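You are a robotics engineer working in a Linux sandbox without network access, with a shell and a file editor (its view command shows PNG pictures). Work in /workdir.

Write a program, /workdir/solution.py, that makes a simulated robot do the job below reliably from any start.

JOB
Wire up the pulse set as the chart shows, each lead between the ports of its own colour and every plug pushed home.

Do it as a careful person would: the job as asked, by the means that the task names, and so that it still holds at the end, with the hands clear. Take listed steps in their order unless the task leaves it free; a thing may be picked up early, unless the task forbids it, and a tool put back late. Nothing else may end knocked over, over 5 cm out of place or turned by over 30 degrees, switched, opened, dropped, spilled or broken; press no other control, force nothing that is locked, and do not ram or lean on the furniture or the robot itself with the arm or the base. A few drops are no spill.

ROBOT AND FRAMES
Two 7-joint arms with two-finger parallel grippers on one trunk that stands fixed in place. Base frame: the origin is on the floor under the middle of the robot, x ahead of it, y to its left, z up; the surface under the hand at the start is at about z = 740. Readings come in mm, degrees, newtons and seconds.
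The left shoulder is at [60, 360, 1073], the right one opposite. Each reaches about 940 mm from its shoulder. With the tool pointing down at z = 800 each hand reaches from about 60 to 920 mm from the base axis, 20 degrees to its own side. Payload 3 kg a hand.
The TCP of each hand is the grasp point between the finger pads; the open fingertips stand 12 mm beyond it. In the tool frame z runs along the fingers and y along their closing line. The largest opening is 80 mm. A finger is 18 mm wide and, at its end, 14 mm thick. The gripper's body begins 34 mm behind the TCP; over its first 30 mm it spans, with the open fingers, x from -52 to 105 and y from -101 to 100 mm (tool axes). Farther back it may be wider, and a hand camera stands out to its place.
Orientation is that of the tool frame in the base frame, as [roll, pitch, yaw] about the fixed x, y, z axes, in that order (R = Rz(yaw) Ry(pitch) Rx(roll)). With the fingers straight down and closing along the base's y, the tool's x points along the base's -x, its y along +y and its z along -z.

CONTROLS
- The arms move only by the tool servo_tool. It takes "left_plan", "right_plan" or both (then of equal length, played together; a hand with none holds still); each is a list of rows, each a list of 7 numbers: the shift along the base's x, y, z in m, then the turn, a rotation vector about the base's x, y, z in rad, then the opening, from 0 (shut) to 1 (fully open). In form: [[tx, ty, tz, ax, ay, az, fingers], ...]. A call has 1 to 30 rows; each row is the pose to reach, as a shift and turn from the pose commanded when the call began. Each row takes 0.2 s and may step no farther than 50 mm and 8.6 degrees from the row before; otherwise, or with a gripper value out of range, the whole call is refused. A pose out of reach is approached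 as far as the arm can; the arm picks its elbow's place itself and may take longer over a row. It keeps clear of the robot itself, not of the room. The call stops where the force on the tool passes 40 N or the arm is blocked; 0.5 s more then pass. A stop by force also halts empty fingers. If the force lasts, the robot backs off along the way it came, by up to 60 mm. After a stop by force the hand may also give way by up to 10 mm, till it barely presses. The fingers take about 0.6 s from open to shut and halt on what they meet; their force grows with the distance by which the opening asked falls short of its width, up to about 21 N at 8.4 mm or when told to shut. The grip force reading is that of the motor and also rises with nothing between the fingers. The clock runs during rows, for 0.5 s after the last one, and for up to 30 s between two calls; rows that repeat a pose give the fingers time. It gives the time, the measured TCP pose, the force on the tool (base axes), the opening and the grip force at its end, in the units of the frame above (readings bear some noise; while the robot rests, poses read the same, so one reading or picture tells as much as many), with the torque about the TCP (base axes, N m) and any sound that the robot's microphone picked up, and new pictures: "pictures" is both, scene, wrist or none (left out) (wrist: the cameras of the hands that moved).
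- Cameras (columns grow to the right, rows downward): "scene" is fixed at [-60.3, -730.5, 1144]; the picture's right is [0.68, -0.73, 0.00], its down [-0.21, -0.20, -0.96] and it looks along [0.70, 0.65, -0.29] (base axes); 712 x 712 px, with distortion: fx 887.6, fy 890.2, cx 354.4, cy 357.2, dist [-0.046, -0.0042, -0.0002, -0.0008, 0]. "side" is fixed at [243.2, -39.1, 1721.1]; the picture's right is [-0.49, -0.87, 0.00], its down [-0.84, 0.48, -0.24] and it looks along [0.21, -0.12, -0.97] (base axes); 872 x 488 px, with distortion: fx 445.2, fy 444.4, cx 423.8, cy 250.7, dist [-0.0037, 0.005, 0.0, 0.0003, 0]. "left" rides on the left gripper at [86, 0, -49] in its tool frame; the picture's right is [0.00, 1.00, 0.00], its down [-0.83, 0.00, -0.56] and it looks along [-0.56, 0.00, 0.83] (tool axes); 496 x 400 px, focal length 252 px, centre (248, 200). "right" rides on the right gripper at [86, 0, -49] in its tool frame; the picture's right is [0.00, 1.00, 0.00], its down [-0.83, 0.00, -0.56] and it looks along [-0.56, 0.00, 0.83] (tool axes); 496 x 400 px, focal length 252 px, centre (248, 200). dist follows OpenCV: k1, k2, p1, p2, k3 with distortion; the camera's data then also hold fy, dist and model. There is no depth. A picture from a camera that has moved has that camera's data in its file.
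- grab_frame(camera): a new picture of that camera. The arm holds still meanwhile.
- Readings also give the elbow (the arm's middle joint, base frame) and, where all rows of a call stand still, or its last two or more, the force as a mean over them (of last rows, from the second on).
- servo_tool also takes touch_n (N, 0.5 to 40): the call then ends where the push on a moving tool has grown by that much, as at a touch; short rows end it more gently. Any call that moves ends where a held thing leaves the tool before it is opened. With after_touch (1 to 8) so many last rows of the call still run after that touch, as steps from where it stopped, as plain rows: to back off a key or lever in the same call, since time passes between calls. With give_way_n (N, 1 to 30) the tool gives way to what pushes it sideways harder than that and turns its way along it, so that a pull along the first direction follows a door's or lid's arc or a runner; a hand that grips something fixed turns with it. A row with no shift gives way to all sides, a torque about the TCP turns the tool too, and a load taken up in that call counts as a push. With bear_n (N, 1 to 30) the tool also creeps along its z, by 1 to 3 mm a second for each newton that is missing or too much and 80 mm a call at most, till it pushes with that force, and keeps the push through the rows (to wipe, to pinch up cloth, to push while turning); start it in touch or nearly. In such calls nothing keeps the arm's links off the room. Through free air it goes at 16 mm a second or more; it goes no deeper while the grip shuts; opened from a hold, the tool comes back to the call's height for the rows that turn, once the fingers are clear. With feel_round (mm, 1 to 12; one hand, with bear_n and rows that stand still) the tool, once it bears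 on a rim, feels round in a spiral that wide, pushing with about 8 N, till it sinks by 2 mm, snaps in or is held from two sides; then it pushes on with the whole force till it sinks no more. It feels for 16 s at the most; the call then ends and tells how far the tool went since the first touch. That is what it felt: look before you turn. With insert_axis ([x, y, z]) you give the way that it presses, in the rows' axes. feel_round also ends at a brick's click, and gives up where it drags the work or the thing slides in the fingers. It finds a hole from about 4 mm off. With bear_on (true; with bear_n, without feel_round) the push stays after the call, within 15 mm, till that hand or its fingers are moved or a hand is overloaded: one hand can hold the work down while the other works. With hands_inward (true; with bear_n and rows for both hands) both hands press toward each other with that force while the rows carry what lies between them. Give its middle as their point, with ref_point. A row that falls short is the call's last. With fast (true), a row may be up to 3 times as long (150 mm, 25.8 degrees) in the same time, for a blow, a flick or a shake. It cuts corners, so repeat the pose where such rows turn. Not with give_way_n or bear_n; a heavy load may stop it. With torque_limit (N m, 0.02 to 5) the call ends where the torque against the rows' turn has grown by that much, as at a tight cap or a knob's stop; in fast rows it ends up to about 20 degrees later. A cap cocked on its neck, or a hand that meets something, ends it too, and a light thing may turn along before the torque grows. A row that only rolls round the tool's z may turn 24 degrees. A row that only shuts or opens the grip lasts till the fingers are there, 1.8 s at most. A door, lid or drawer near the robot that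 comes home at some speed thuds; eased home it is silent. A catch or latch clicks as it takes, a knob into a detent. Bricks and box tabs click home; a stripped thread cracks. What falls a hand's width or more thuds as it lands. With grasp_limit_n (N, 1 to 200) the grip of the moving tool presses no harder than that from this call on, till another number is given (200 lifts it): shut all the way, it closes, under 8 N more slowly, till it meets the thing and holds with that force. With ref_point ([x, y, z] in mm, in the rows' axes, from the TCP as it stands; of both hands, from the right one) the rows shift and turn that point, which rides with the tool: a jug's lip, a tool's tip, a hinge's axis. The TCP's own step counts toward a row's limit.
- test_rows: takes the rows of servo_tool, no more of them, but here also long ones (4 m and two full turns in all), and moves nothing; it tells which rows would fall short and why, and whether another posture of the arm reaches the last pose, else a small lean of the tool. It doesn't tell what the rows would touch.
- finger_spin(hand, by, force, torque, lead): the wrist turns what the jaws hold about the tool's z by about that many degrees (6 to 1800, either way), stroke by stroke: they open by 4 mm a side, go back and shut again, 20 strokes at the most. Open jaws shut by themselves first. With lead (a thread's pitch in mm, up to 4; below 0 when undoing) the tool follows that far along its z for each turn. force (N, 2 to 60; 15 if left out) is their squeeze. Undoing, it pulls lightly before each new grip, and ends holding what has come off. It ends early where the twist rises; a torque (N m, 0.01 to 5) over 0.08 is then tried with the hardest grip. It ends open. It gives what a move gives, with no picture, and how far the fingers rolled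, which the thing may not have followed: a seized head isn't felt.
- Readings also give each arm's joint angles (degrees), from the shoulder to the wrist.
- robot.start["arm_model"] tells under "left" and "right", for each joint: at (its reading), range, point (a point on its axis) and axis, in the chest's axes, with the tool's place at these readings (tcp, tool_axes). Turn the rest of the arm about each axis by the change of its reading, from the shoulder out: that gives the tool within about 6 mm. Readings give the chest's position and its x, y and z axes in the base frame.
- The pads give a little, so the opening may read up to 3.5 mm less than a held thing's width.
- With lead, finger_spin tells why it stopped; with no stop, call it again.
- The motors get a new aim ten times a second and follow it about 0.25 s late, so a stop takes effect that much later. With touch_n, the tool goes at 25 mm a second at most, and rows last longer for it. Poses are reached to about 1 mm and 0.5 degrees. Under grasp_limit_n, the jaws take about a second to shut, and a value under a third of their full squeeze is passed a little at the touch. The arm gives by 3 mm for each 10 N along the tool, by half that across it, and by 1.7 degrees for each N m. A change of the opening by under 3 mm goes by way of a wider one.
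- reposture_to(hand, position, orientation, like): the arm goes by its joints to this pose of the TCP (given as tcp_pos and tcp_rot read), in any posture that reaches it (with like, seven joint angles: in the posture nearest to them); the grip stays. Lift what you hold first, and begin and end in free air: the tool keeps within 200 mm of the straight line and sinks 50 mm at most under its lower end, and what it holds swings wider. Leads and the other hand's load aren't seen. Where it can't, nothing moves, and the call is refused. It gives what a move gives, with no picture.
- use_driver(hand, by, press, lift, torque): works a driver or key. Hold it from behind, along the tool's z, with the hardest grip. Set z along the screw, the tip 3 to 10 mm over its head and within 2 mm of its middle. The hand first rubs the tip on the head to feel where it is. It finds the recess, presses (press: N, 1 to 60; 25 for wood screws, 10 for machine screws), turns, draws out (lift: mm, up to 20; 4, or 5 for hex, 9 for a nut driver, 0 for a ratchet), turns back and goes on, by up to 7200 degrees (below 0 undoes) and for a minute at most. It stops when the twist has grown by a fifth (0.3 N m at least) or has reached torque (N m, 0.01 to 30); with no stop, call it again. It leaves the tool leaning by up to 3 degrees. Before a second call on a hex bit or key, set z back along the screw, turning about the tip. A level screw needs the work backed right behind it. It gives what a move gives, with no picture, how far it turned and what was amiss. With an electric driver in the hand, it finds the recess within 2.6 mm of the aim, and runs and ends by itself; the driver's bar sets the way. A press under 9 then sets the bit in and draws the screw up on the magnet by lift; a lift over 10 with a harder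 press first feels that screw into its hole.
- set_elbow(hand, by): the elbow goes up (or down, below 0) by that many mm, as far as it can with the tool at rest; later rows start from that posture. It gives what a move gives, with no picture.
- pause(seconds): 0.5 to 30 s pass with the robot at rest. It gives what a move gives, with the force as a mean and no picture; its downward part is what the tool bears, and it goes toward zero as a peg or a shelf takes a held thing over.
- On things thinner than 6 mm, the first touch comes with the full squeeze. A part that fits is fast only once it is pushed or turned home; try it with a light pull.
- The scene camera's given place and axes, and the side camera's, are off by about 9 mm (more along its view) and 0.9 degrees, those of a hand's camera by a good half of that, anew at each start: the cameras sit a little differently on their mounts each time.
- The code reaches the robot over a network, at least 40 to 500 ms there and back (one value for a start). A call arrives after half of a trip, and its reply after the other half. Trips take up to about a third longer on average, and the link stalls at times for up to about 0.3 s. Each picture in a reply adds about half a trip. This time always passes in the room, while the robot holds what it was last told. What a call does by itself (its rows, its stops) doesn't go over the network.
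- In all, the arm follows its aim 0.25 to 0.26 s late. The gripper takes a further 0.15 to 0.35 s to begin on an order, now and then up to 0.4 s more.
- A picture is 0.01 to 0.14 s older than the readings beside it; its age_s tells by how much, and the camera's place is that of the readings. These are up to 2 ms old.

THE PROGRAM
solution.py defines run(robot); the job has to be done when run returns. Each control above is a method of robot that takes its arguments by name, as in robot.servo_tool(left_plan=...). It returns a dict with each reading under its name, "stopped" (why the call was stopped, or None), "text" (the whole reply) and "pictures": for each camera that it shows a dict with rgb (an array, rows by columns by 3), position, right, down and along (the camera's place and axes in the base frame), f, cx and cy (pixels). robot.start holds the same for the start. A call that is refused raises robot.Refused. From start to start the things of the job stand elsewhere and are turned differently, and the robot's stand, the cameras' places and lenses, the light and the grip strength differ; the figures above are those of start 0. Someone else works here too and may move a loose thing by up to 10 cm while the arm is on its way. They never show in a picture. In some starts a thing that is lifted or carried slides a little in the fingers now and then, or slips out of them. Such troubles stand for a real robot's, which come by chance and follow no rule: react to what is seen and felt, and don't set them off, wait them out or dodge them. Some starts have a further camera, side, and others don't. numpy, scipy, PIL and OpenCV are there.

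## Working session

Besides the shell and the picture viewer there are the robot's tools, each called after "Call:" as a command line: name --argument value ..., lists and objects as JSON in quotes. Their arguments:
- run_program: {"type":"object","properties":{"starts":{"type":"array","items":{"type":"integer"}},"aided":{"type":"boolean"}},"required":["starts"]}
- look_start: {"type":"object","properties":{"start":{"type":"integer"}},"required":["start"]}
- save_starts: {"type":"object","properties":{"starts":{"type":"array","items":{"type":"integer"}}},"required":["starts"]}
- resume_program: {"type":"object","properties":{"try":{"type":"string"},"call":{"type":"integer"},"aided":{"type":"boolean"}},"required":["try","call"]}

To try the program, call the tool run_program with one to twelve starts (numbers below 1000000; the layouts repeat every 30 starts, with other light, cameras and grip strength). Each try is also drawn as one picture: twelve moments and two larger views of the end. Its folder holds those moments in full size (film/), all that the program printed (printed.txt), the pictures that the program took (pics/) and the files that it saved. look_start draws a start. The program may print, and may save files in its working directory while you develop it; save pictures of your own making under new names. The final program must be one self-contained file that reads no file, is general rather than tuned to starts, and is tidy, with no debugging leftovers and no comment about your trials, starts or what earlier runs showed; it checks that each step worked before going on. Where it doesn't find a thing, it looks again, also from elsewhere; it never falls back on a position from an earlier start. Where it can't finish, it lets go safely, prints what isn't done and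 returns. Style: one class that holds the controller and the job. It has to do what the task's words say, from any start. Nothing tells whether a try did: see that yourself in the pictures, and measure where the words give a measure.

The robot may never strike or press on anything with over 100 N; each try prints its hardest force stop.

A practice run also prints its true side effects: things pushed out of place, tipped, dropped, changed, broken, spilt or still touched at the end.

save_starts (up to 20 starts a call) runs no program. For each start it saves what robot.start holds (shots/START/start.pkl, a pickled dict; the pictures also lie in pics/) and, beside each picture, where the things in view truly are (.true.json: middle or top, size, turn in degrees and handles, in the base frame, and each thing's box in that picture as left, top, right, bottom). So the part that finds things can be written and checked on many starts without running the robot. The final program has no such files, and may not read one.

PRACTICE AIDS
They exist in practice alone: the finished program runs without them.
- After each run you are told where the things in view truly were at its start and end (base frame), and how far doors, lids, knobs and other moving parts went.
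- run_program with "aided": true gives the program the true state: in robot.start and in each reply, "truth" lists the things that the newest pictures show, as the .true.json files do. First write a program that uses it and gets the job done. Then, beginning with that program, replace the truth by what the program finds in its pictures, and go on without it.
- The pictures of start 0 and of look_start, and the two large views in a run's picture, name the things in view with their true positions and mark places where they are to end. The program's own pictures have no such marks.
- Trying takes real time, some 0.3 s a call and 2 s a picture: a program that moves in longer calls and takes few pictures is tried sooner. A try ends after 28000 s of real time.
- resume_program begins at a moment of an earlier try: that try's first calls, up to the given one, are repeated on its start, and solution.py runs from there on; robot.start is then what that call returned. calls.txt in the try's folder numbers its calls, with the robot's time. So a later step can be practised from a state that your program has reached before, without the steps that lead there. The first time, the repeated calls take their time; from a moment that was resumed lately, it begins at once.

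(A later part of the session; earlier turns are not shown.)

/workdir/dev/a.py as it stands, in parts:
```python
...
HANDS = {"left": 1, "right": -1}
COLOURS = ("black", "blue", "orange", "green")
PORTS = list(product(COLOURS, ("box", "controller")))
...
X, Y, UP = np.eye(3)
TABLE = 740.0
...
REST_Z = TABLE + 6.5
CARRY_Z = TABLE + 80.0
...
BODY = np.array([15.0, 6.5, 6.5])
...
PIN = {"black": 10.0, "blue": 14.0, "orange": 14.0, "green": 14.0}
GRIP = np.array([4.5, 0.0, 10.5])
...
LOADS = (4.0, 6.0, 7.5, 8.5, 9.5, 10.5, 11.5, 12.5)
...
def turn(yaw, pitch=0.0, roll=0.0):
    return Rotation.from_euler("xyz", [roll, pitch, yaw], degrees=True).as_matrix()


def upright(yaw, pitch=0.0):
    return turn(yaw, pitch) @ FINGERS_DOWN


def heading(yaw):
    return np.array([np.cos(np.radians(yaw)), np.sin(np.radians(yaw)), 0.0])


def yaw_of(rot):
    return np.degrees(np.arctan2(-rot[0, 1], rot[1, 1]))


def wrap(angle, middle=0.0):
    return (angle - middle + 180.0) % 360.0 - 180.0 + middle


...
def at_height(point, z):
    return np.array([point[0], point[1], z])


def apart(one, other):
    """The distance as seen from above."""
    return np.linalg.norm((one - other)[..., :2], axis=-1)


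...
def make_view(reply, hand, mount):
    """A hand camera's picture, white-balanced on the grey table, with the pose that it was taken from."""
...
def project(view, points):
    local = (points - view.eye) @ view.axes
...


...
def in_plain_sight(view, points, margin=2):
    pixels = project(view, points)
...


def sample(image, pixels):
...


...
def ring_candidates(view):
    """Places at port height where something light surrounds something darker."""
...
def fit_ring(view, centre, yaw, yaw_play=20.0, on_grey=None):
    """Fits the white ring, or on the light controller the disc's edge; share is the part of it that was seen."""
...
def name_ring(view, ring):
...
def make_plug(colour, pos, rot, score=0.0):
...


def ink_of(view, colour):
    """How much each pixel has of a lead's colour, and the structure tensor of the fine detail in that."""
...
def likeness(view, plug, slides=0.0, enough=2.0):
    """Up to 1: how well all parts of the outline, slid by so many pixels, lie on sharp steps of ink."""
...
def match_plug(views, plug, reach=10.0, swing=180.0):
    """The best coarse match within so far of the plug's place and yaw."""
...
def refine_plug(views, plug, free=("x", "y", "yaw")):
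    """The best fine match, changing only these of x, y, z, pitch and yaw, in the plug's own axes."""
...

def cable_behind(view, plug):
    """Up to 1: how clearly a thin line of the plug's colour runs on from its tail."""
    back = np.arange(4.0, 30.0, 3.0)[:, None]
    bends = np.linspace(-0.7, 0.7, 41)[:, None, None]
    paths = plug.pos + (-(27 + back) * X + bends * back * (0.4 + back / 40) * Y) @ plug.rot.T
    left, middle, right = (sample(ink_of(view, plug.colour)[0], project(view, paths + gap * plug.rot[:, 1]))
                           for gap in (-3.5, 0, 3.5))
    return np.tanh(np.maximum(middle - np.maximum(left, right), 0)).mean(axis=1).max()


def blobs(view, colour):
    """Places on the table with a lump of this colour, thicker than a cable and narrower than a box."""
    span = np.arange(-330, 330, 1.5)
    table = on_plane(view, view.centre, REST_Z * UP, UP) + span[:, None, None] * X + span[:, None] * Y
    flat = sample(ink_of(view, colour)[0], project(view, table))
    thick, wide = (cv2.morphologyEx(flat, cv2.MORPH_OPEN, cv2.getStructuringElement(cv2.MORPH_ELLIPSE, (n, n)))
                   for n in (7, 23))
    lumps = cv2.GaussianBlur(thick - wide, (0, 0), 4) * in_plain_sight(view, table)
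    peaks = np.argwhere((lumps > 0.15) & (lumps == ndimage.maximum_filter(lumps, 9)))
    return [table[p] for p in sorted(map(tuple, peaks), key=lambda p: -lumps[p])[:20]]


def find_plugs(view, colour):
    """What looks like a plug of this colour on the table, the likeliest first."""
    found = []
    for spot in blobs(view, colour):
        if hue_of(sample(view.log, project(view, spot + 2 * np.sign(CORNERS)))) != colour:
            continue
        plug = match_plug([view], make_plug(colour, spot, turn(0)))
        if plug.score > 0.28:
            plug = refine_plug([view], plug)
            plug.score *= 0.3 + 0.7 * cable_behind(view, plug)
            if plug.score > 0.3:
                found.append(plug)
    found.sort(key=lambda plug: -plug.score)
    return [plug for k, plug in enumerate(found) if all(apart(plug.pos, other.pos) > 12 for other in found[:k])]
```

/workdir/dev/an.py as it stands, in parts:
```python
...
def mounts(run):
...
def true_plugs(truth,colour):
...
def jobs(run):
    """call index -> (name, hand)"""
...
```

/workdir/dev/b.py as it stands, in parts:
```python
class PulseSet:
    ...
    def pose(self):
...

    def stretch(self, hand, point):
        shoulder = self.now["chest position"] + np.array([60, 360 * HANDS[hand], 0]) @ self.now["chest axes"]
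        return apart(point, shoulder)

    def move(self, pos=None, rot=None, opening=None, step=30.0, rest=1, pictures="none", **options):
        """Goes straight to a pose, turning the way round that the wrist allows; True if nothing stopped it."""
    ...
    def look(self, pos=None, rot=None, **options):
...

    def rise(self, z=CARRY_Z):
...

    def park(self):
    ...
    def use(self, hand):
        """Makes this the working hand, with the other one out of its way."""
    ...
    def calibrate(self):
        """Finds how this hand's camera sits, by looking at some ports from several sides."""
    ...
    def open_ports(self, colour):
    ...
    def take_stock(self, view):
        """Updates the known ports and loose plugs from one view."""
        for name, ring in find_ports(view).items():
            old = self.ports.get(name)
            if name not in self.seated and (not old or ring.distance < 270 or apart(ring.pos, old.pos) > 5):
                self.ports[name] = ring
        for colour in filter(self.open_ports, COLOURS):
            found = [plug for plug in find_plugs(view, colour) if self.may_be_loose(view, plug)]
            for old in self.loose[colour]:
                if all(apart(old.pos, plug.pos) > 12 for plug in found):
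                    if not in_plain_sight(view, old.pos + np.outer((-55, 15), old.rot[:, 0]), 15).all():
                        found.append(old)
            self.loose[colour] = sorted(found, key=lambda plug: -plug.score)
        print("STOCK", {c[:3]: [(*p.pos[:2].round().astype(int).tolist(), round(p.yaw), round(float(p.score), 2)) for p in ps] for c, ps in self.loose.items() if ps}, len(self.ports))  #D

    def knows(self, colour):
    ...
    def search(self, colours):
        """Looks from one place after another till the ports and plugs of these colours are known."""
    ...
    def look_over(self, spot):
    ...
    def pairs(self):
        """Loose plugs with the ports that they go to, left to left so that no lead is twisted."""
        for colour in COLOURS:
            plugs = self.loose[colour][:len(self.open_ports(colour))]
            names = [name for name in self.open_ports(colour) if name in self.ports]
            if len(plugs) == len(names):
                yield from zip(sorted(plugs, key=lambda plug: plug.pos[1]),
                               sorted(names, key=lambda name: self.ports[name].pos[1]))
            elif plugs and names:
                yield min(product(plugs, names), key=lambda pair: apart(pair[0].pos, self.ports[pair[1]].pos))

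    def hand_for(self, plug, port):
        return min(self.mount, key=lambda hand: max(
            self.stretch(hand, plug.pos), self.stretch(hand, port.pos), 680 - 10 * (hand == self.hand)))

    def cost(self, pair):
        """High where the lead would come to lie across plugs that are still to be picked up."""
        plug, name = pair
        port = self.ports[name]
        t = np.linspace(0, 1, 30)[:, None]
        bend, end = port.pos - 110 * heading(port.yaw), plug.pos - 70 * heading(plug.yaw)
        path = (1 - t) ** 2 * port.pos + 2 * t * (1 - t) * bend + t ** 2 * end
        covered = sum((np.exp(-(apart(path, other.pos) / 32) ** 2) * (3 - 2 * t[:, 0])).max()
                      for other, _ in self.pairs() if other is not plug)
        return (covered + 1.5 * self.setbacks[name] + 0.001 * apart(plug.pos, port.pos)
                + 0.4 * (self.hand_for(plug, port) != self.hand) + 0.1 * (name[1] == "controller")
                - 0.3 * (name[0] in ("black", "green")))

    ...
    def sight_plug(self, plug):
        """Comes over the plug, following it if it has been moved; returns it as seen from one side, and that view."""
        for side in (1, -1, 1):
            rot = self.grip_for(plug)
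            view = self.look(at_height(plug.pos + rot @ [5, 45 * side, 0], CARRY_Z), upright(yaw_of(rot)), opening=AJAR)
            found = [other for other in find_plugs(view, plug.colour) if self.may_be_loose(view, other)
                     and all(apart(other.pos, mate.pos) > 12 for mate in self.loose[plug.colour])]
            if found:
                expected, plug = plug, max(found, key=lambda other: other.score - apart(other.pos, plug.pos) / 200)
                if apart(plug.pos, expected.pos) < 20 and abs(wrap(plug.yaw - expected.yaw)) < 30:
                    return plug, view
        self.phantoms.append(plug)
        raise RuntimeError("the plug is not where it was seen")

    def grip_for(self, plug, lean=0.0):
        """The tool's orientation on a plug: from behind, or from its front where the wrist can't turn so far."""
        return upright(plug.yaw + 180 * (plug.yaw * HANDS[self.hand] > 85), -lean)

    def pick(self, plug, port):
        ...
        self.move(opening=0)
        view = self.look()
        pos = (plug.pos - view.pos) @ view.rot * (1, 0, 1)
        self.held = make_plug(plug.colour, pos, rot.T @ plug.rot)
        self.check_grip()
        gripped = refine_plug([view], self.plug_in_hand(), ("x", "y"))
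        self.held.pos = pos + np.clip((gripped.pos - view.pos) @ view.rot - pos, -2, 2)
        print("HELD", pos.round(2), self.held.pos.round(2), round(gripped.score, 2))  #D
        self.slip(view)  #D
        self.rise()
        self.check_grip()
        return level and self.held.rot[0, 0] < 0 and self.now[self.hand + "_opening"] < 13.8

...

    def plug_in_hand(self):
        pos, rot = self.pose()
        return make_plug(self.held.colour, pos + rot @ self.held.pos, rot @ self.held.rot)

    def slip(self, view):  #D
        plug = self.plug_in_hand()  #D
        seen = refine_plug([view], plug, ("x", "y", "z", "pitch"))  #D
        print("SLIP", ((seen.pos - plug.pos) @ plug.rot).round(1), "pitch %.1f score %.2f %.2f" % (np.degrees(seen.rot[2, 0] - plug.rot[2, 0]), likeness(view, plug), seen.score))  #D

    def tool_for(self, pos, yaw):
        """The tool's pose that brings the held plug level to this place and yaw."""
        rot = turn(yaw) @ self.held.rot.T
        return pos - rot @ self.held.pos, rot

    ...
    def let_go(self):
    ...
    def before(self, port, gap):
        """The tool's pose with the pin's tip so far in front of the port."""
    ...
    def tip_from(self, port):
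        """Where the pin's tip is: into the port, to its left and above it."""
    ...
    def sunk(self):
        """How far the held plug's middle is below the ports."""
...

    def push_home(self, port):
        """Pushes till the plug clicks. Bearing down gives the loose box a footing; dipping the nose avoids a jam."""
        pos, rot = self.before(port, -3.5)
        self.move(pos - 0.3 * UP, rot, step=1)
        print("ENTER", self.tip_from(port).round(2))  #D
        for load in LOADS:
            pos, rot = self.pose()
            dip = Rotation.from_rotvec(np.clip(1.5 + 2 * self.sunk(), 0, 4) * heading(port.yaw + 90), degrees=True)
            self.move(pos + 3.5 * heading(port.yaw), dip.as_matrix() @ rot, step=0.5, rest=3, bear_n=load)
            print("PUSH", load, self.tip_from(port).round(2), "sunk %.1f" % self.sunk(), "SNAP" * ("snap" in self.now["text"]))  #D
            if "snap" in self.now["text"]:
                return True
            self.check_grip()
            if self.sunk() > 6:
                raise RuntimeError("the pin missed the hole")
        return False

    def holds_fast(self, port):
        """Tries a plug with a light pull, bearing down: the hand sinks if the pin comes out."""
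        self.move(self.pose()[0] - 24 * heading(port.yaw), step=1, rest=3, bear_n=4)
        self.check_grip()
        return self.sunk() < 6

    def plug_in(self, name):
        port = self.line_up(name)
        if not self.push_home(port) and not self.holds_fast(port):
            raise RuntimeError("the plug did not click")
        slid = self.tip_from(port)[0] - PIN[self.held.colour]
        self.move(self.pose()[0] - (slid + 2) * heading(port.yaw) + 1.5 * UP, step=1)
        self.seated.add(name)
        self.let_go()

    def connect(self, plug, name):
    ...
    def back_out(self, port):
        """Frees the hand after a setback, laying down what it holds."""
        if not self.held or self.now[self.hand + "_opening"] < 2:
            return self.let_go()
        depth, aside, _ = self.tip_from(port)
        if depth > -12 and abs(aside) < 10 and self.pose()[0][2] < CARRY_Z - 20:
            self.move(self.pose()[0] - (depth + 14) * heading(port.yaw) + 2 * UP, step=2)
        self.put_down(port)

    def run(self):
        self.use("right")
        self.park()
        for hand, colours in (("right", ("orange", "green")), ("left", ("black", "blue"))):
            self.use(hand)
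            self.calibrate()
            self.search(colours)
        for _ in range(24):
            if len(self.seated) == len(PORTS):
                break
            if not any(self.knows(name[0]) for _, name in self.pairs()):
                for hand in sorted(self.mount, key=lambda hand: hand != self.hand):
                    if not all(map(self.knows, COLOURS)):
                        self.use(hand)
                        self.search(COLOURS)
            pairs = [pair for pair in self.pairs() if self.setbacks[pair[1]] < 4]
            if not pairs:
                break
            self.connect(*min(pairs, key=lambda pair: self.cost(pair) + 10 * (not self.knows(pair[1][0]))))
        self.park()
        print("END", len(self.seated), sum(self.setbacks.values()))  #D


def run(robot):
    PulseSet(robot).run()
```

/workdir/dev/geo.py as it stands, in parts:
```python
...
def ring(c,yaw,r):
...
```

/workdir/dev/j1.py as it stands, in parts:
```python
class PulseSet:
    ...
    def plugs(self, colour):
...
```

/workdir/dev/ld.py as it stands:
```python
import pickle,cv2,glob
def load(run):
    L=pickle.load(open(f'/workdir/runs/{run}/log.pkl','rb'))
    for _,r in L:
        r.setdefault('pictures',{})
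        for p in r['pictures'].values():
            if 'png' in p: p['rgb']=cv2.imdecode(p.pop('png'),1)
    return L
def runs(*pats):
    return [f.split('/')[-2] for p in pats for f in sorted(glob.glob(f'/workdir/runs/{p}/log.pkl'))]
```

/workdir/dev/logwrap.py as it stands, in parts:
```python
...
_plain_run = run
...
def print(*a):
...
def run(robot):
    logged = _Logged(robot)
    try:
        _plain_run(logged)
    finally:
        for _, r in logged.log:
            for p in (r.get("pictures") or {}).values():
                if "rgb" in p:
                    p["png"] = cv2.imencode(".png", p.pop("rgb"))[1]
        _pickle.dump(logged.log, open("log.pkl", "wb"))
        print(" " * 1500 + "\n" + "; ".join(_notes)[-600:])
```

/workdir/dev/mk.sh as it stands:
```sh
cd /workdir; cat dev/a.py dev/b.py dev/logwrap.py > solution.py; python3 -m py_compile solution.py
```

View /workdir/dev/m.png

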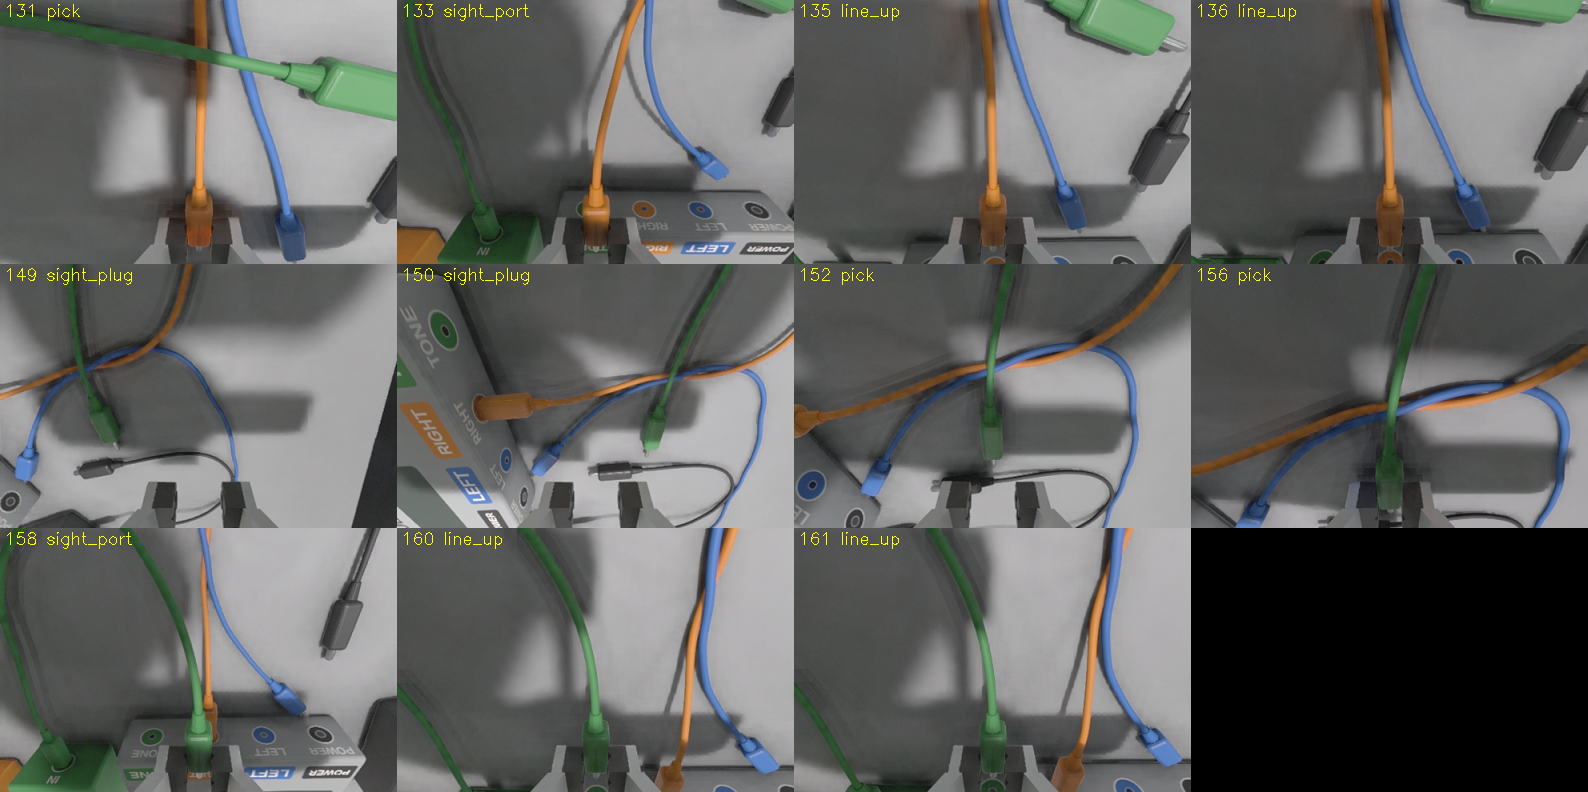

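```bash
cd /workdir/dev; cat > an3.py <<'E'
from an import *
R=[]
for run in runs(*sys.argv[1:]):
    L=load(run); J=jobs(run)
    for k,(tag,r) in enumerate(L):
        if 'push_home' in tag and 'bear_n' in r['_kw']:
            name,h=J[k]; yaw=r[h+'_tcp_rot'][2]+180
            F=np.array(r[h+'_mean force'])@turn(yaw)
            R.append((h=='left',r['_kw']['bear_n'],r[h+'_tcp_pos'][1],*F,*(np.array(r[h+'_moment'])@turn(yaw))))
R=np.array(R)
for left in (1,0):
    for lo,hi in ((-500,-280),(-280,-120),(-120,20),(20,150),(150,400)):
        for load in (4,6,7.5):
            A=R[(R[:,0]==left)&(R[:,2]>lo)&(R[:,2]<=hi)&(R[:,1]==load)]
            if len(A): print(left,lo,hi,load,len(A),A[:,3:].mean(0).round(2),A[:,3:].std(0).round(2))
E
python3 an3.py '022*'
cat > t_full.py <<'E'
from an import *
ims=[];lab=[];n=0;S=[]
for run in runs(*sys.argv[1:]):
    L=load(run); M=mounts(run)
    for k,(tag,r) in enumerate(L):
        for h in HANDS:
            if h not in r['pictures'] or not 880<r[h+'_tcp_pos'][2]<950: continue
            up=[q for c in COLOURS for q in true_plugs(r['truth'],c) if q.pos[2]>760]
            if not up: continue
            v=make_view(r,h,M[h]); n+=sum(in_plain_sight(v,q.pos) for q in up)
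            for c,y in ring_candidates(v):
                g=fit_ring(v,c,y)
                if g and any(np.linalg.norm(q.pos-g.pos)<22 for q in up):
                    S.append((g.share-0.72-g.distance/1800,g.share,g.distance,name_ring(v,g) is not None))
S=np.array(sorted(S,reverse=True)); print(n,S[:12].round(2))
E
OMP_NUM_THREADS=1 python3 t_full.py '022*' '017*'
```

```text
1 -120 20 4 3 [-4.6   3.03  4.22  0.02 -0.05  0.06] [1.95 2.48 0.3  0.04 0.05 0.03]
1 -120 20 6 3 [-7.9   4.05  6.17  0.02 -0.05  0.08] [0.85 1.38 0.34 0.02 0.04 0.03]
1 -120 20 7.5 2 [-7.6   3.4   7.14  0.04 -0.08  0.08] [1.25 0.89 0.06 0.   0.01 0.02]
1 20 150 4 8 [-6.34  1.45  4.24  0.02 -0.01  0.02] [1.84 1.37 0.56 0.04 0.03 0.04]
1 20 150 6 8 [-7.54  1.8   6.01  0.03 -0.05  0.02] [0.9  1.13 0.35 0.02 0.04 0.03]
1 20 150 7.5 3 [-8.38  2.38  7.27  0.02 -0.11  0.02] [0.94 1.59 0.05 0.03 0.02 0.04]
1 150 400 4 9 [-4.84  1.56  3.93  0.02 -0.03  0.03] [1.28 1.71 0.65 0.03 0.03 0.04]
1 150 400 6 9 [-7.43  1.65  5.9   0.02 -0.06  0.03] [0.9  1.89 0.35 0.03 0.03 0.04]
1 150 400 7.5 6 [-7.34  2.31  7.16  0.01 -0.1   0.05] [0.86 1.16 0.31 0.02 0.03 0.02]
0 -500 -280 4 3 [-2.74 -1.32  4.27  0.   -0.1  -0.04] [0.56 1.05 0.36 0.02 0.   0.02]
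0 -500 -280 6 3 [-7.74 -1.06  6.04  0.   -0.06 -0.04] [0.39 1.43 0.1  0.03 0.01 0.04]
0 -500 -280 7.5 3 [-7.49 -0.85  7.31 -0.02 -0.1  -0.01] [0.51 0.88 0.28 0.   0.02 0.03]
0 -280 -120 4 11 [-3.43 -0.3   4.08 -0.01 -0.06 -0.01] [1.24 0.94 0.39 0.02 0.03 0.03]
0 -280 -120 6 11 [-7.41 -1.26  5.77 -0.   -0.07 -0.03] [1.01 1.17 0.58 0.02 0.02 0.04]
0 -280 -120 7.5 11 [-7.56 -1.39  7.29 -0.02 -0.09 -0.02] [0.85 0.94 0.43 0.02 0.02 0.03]
0 -120 20 4 12 [-3.72 -1.19  3.9  -0.01 -0.05 -0.03] [1.56 1.76 0.49 0.03 0.04 0.04]
0 -120 20 6 12 [-7.83 -2.1   5.77 -0.03 -0.05 -0.04] [0.99 1.37 0.59 0.02 0.02 0.03]
0 -120 20 7.5 10 [-7.85 -2.42  7.31 -0.02 -0.1  -0.05] [0.75 1.69 0.22 0.04 0.02 0.04]
0 20 150 4 1 [-5.02 -0.42  3.8   0.01 -0.06 -0.02] [0. 0. 0. 0. 0. 0.]
0 20 150 6 1 [-6.6  -0.88  5.85  0.   -0.07 -0.01] [0. 0. 0. 0. 0. 0.]
0 20 150 7.5 1 [-7.14 -1.23  7.85  0.02 -0.13 -0.06] [0. 0. 0. 0. 0. 0.]
70 [[ -0.03   0.81 226.89   0.  ]
 [ -0.05   0.81 248.2    1.  ]
 [ -0.05   0.81 256.57   0.  ]
 [ -0.05   0.81 263.     0.  ]
 [ -0.06   0.81 270.7    0.  ]
 [ -0.06   0.79 235.73   0.  ]
 [ -0.06   0.79 238.71   1.  ]
 [ -0.07   0.83 321.01   0.  ]
 [ -0.07   0.77 214.24   0.  ]
 [ -0.07   0.83 326.9    0.  ]
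 [ -0.07   0.79 259.43   0.  ]
 [ -0.08   0.77 227.77   0.  ]]
```

```bash
cd /workdir/dev; python3 - <<'E'
s=open('a.py').read()
a=s.index('def cable_behind'); b=s.index('def blobs')
s=s[:a]+'''def trace_cable(view, plug, length):
    """The arc from the plug's tail that best follows a thin line of its colour, and how clearly it does, up to 1."""
    run = np.arange(3.0, length, 3.0)
    yaws = plug.yaw + np.array([kink + bend * run for kink, bend in product(range(-20, 21, 5), np.arange(-8, 9) / 5)])
    ahead = np.dstack([np.cos(np.radians(yaws)), np.sin(np.radians(yaws)), np.zeros_like(yaws)])
    paths = plug.pos - 27 * plug.rot[:, 0] - 3 * np.cumsum(ahead, axis=1)
    left, middle, right = (sample(ink_of(view, plug.colour)[0], project(view, paths + gap * np.cross(UP, ahead)))
                           for gap in (-3.5, 0, 3.5))
    scores = np.tanh(np.maximum(middle - np.maximum(left, right), 0)).mean(axis=1)
    return SimpleNamespace(points=paths[scores.argmax()], yaws=yaws[scores.argmax()], score=scores.max())


'''+s[b:]
s=s.replace("0.7 * cable_behind(view, plug)","0.7 * trace_cable(view, plug, 30).score")
open('a.py','w').write(s)

s=open('b.py').read()
def sub(old,new):
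    global s
    assert s.count(old)==1,(s.count(old),old)
    s=s.replace(old,new)
sub('''    def stretch(self, hand, point):''','''    def force(self):
        return np.array(self.now.get(self.hand + "_mean force", self.now[self.hand + "_wrist_force"]))

    def width(self):
        return self.now[self.hand + "_opening"]

    def stretch(self, hand, point):''')
sub('''            if name not in self.seated and (not old or ring.distance < 270 or apart(ring.pos, old.pos) > 5):''','''            if ring.share > 0.92:
                self.seated.discard(name)
            if name not in self.seated and (not old or ring.distance < 270 or apart(ring.pos, old.pos) > 5):''')
sub('''        for colour in filter(self.open_ports, COLOURS):
''','''        for colour in COLOURS:
            if not self.open_ports(colour):
                self.loose[colour] = []
                continue
''')
a=s.index('    def grip_for('); b=s.index('    def plug_in_hand(')
s=s[:a]+'''    def grip_for(self, yaw, *places):
        """The tool's orientation on a plug: from its front if the wrist can't turn so far, leaning to reach far places."""
        far = any(self.stretch(self.hand, place) > 765 for place in places)
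        return upright(yaw + 180 * (wrap(yaw) * HANDS[self.hand] > 85), -12 if far else -3)

    def room(self, point, yaw):
        """How far the open fingers at this place stay from the boxes and the seated plugs."""
        fingers = point + np.array(list(product((-9, 9), range(-28, 29, 7), [0]))) @ turn(yaw).T
        gaps = []
        for name, port in self.ports.items():
            depth, aside, _ = ((fingers - port.pos) @ turn(port.yaw)).T
            gaps.append(np.maximum(-depth, np.abs(aside) - FACE[name[1]]))
            if name in self.seated:
                gaps.append(np.maximum(-depth - 55, np.abs(aside) - BODY[1]))
        return np.min(gaps)

    def pinch(self, target, rot):
        """Feels its way down and shuts the fingers; False if something is in the way."""
        if self.move(target + 6 * UP, rot, step=3, touch_n=4):
            self.move(target, rot, step=1.5, touch_n=4)
        if np.linalg.norm(self.pose()[0] - target) > 3:
            return False
        self.move(opening=0)
        return True

    def pick(self, plug, port):
        """Grips the plug near its nose and lifts it; True if it is held level and from behind."""
        plug, far = self.sight_plug(plug)
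        if self.room(plug.pos + plug.rot @ GRIP, plug.yaw) < 2:
            self.tow(plug, port)
            raise RuntimeError("the plug was hemmed in")
        rot = self.grip_for(plug.yaw, plug.pos, port.pos)
        self.move(at_height(plug.pos, CARRY_Z), rot)
        near = self.look(plug.pos + plug.rot @ GRIP + 32 * UP, step=5, touch_n=4)
        plug = refine_plug([far, near], match_plug([far, near], plug, 5, 7.5))
        lying = refine_plug([far, near], plug, ("x", "y", "z", "pitch", "yaw"))
        print("PLUG", plug.pos.round(1), round(plug.yaw, 1), "%.2f %.2f %.2f" % (plug.score, lying.score, likeness(near, lying)), "dz %.1f pitch %.1f" % (lying.pos[2] - REST_Z, np.degrees(lying.rot[2, 0])))  #D
        if likeness(near, lying) < 0.3 or lying.pos[2] > REST_Z + 13:
            self.phantoms.append(plug)
            raise RuntimeError("no loose plug is under the hand")
        level = lying.pos[2] < REST_Z + 3.3 or lying.score < plug.score + 0.08
        plug = plug if level else lying
        rot = turn(wrap(2 * (plug.yaw - yaw_of(rot))) / 2) @ rot
        view = self.pinch(plug.pos + plug.rot @ GRIP, rot) and self.look()
        if not view or self.width() > 14.5:
            self.let_go()
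            self.tow(plug, port)
            raise RuntimeError("something lay on the plug or beside it")
        pos = (plug.pos - view.pos) @ view.rot * (1, 0, 1)
        self.held = make_plug(plug.colour, pos, rot.T @ plug.rot)
        self.check_grip()
        gripped = refine_plug([view], self.plug_in_hand(), ("x", "y"))
        self.held.pos = pos + np.clip((gripped.pos - view.pos) @ view.rot - pos, -2, 2)
        print("HELD", pos.round(2), self.held.pos.round(2), round(gripped.score, 2))  #D
        self.rise()
        self.check_grip()
        return level and self.held.rot[0, 0] < 0

    def tow(self, plug, port):
        """Draws a plug back from the boxes by its tail or its cable, wherever the fingers have room."""
        view = self.look(at_height(plug.pos - 30 * heading(plug.yaw), CARRY_Z + 20), self.grip_for(plug.yaw))
        cable = trace_cable(view, plug, 70)
        holds = [(plug.pos - back * plug.rot[:, 0], plug.yaw) for back in (12, 24)]
        holds += zip(cable.points[3::4], cable.yaws[3::4])
        for point, yaw in sorted(holds, key=lambda hold: -min(self.room(*hold), 3))[:4]:
            rot = self.grip_for(yaw)
            self.move(at_height(point, CARRY_Z), rot, opening=20)
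            caught = self.pinch(at_height(point, TABLE + 14), rot) and self.move(rest=3) and self.width() > 0.7
            print("TOW", point.round(), round(yaw), round(self.room(point, yaw), 1), caught, self.width())  #D
            if caught:
                self.move(self.pose()[0] + 3 * UP - 50 * heading(port.yaw), step=4, touch_n=3)
            self.let_go()
            if caught:
                return

    def check_grip(self):
        if self.width() < 9:
            raise RuntimeError("the plug is not in the fingers")

'''+s[b:]
sub("rot = self.grip_for(plug)\n","rot = self.grip_for(plug.yaw)\n")
a=s.index('    def slip(self'); b=s.index('    def tool_for(')
s=s[:a]+s[b:]
sub("            self.slip(view)  #D\n","")
a=s.index('    def push_home('); b=s.index('    def holds_fast(')
s=s[:a]+'''    def push_home(self, port):
        """Pushes till the plug clicks. Bearing down gives the loose box a footing; dipping the nose avoids a jam."""
        ahead, aside = heading(port.yaw), heading(port.yaw + 90)
        pos, rot = self.before(port, -3.5)
        self.move(pos - 0.3 * UP, rot, step=1, rest=3)
        print("ENTER", self.tip_from(port).round(2))  #D
        for load in LOADS:
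            pos, rot = self.pose()
            pos += 3.5 * ahead + GIVE[1] * (self.force() @ aside) * aside
            dip = Rotation.from_rotvec(np.clip(1.8 + 1.5 * self.sunk(), 0, 4) * aside, degrees=True)
            self.move(pos, dip.as_matrix() @ rot, step=0.5, rest=3, bear_n=load)
            print("PUSH", load, self.tip_from(port).round(2), "sunk %.1f" % self.sunk(), "SNAP" * ("snap" in self.now["text"]))  #D
            if "snap" in self.now["text"]:
                return True
            self.check_grip()
            if self.sunk() > 6:
                raise RuntimeError("the pin missed the hole")
        return False

'''+s[b:]
sub('''        slid = self.tip_from(port)[0] - PIN[self.held.colour]
        self.move(self.pose()[0] - (slid + 2) * heading(port.yaw) + 1.5 * UP, step=1)
''','''        pos, rot = self.before(port, 1 - PIN[self.held.colour])
        self.move(pos + GIVE * self.force(), rot, step=1)
''')
sub('''self.now[self.hand + "_opening"] < 2:''','''self.width() < 2:''')
a=s.index('    def run(self):'); b=s.index('def run(robot):')
s=s[:a]+'''    def next_pair(self):
        """The plug and port to do next, searching again if none is known."""
        def choices():
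            return [pair for pair in self.pairs() if self.setbacks[pair[1]] < 6]

        for hand in sorted(self.mount, key=lambda hand: hand != self.hand):
            if not any(self.knows(name[0]) for _, name in choices()):
                self.use(hand)
                self.search(COLOURS)
        return min(choices(), key=lambda pair: self.cost(pair) + 10 * (not self.knows(pair[1][0])), default=None)

    def inspect(self):
        """Looks along the boxes; a port that shows empty no longer counts as seated."""
        places = sorted((port.pos for port in self.ports.values()), key=lambda pos: -pos[1] * HANDS[self.hand])
        for group in (places[:3], places[3:5], places[5:]):
            spot = np.mean(group, axis=0) - 70 * X
            self.use(self.hand_for(spot))
            self.look_over(spot)

    def wire_up(self):
        self.use("right")
        self.park()
        for hand, colours in (("right", ("orange", "green")), ("left", ("black", "blue"))):
            self.use(hand)
            self.calibrate()
            self.search(colours)
        while len(self.seated) < len(PORTS):
            pair = self.next_pair()
            if not pair:
                return
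            self.connect(*pair)
            if len(self.seated) == len(PORTS):
                self.inspect()

    def run(self):
        try:
            self.wire_up()
        except (RuntimeError, self.robot.Refused) as trouble:
            print(f"Giving up: {trouble}")
            self.let_go()
        self.park()
        for colour, end in sorted(set(PORTS) - self.seated):
            print(f"Not done: the {colour} lead is not plugged in at its {end} end")
        print("END", len(self.seated), sum(self.setbacks.values()))  #D


'''+s[b:]
sub('''    def hand_for(self, plug, port):
        return min(self.mount, key=lambda hand: max(
            self.stretch(hand, plug.pos), self.stretch(hand, port.pos), 680 - 10 * (hand == self.hand)))
''','''    def hand_for(self, *places):
        return min(self.mount, key=lambda hand: max(
            680 - 10 * (hand == self.hand), *(self.stretch(hand, place) for place in places)))
''')
s=s.replace("self.hand_for(plug, port)","self.hand_for(plug.pos, port.pos)")
open('b.py','w').write(s)

s=open('logwrap.py').read()
s=s.replace('''        _plain_run(logged)
''','''        _plain_run(logged)
        if robot.start.get("truth"):
            logged.grab_frame(camera="scene")
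''').replace('" " * 1500','" " * 3000')
open('logwrap.py','w').write(s)
E
sh mk.sh
```

```text
(no output)
```

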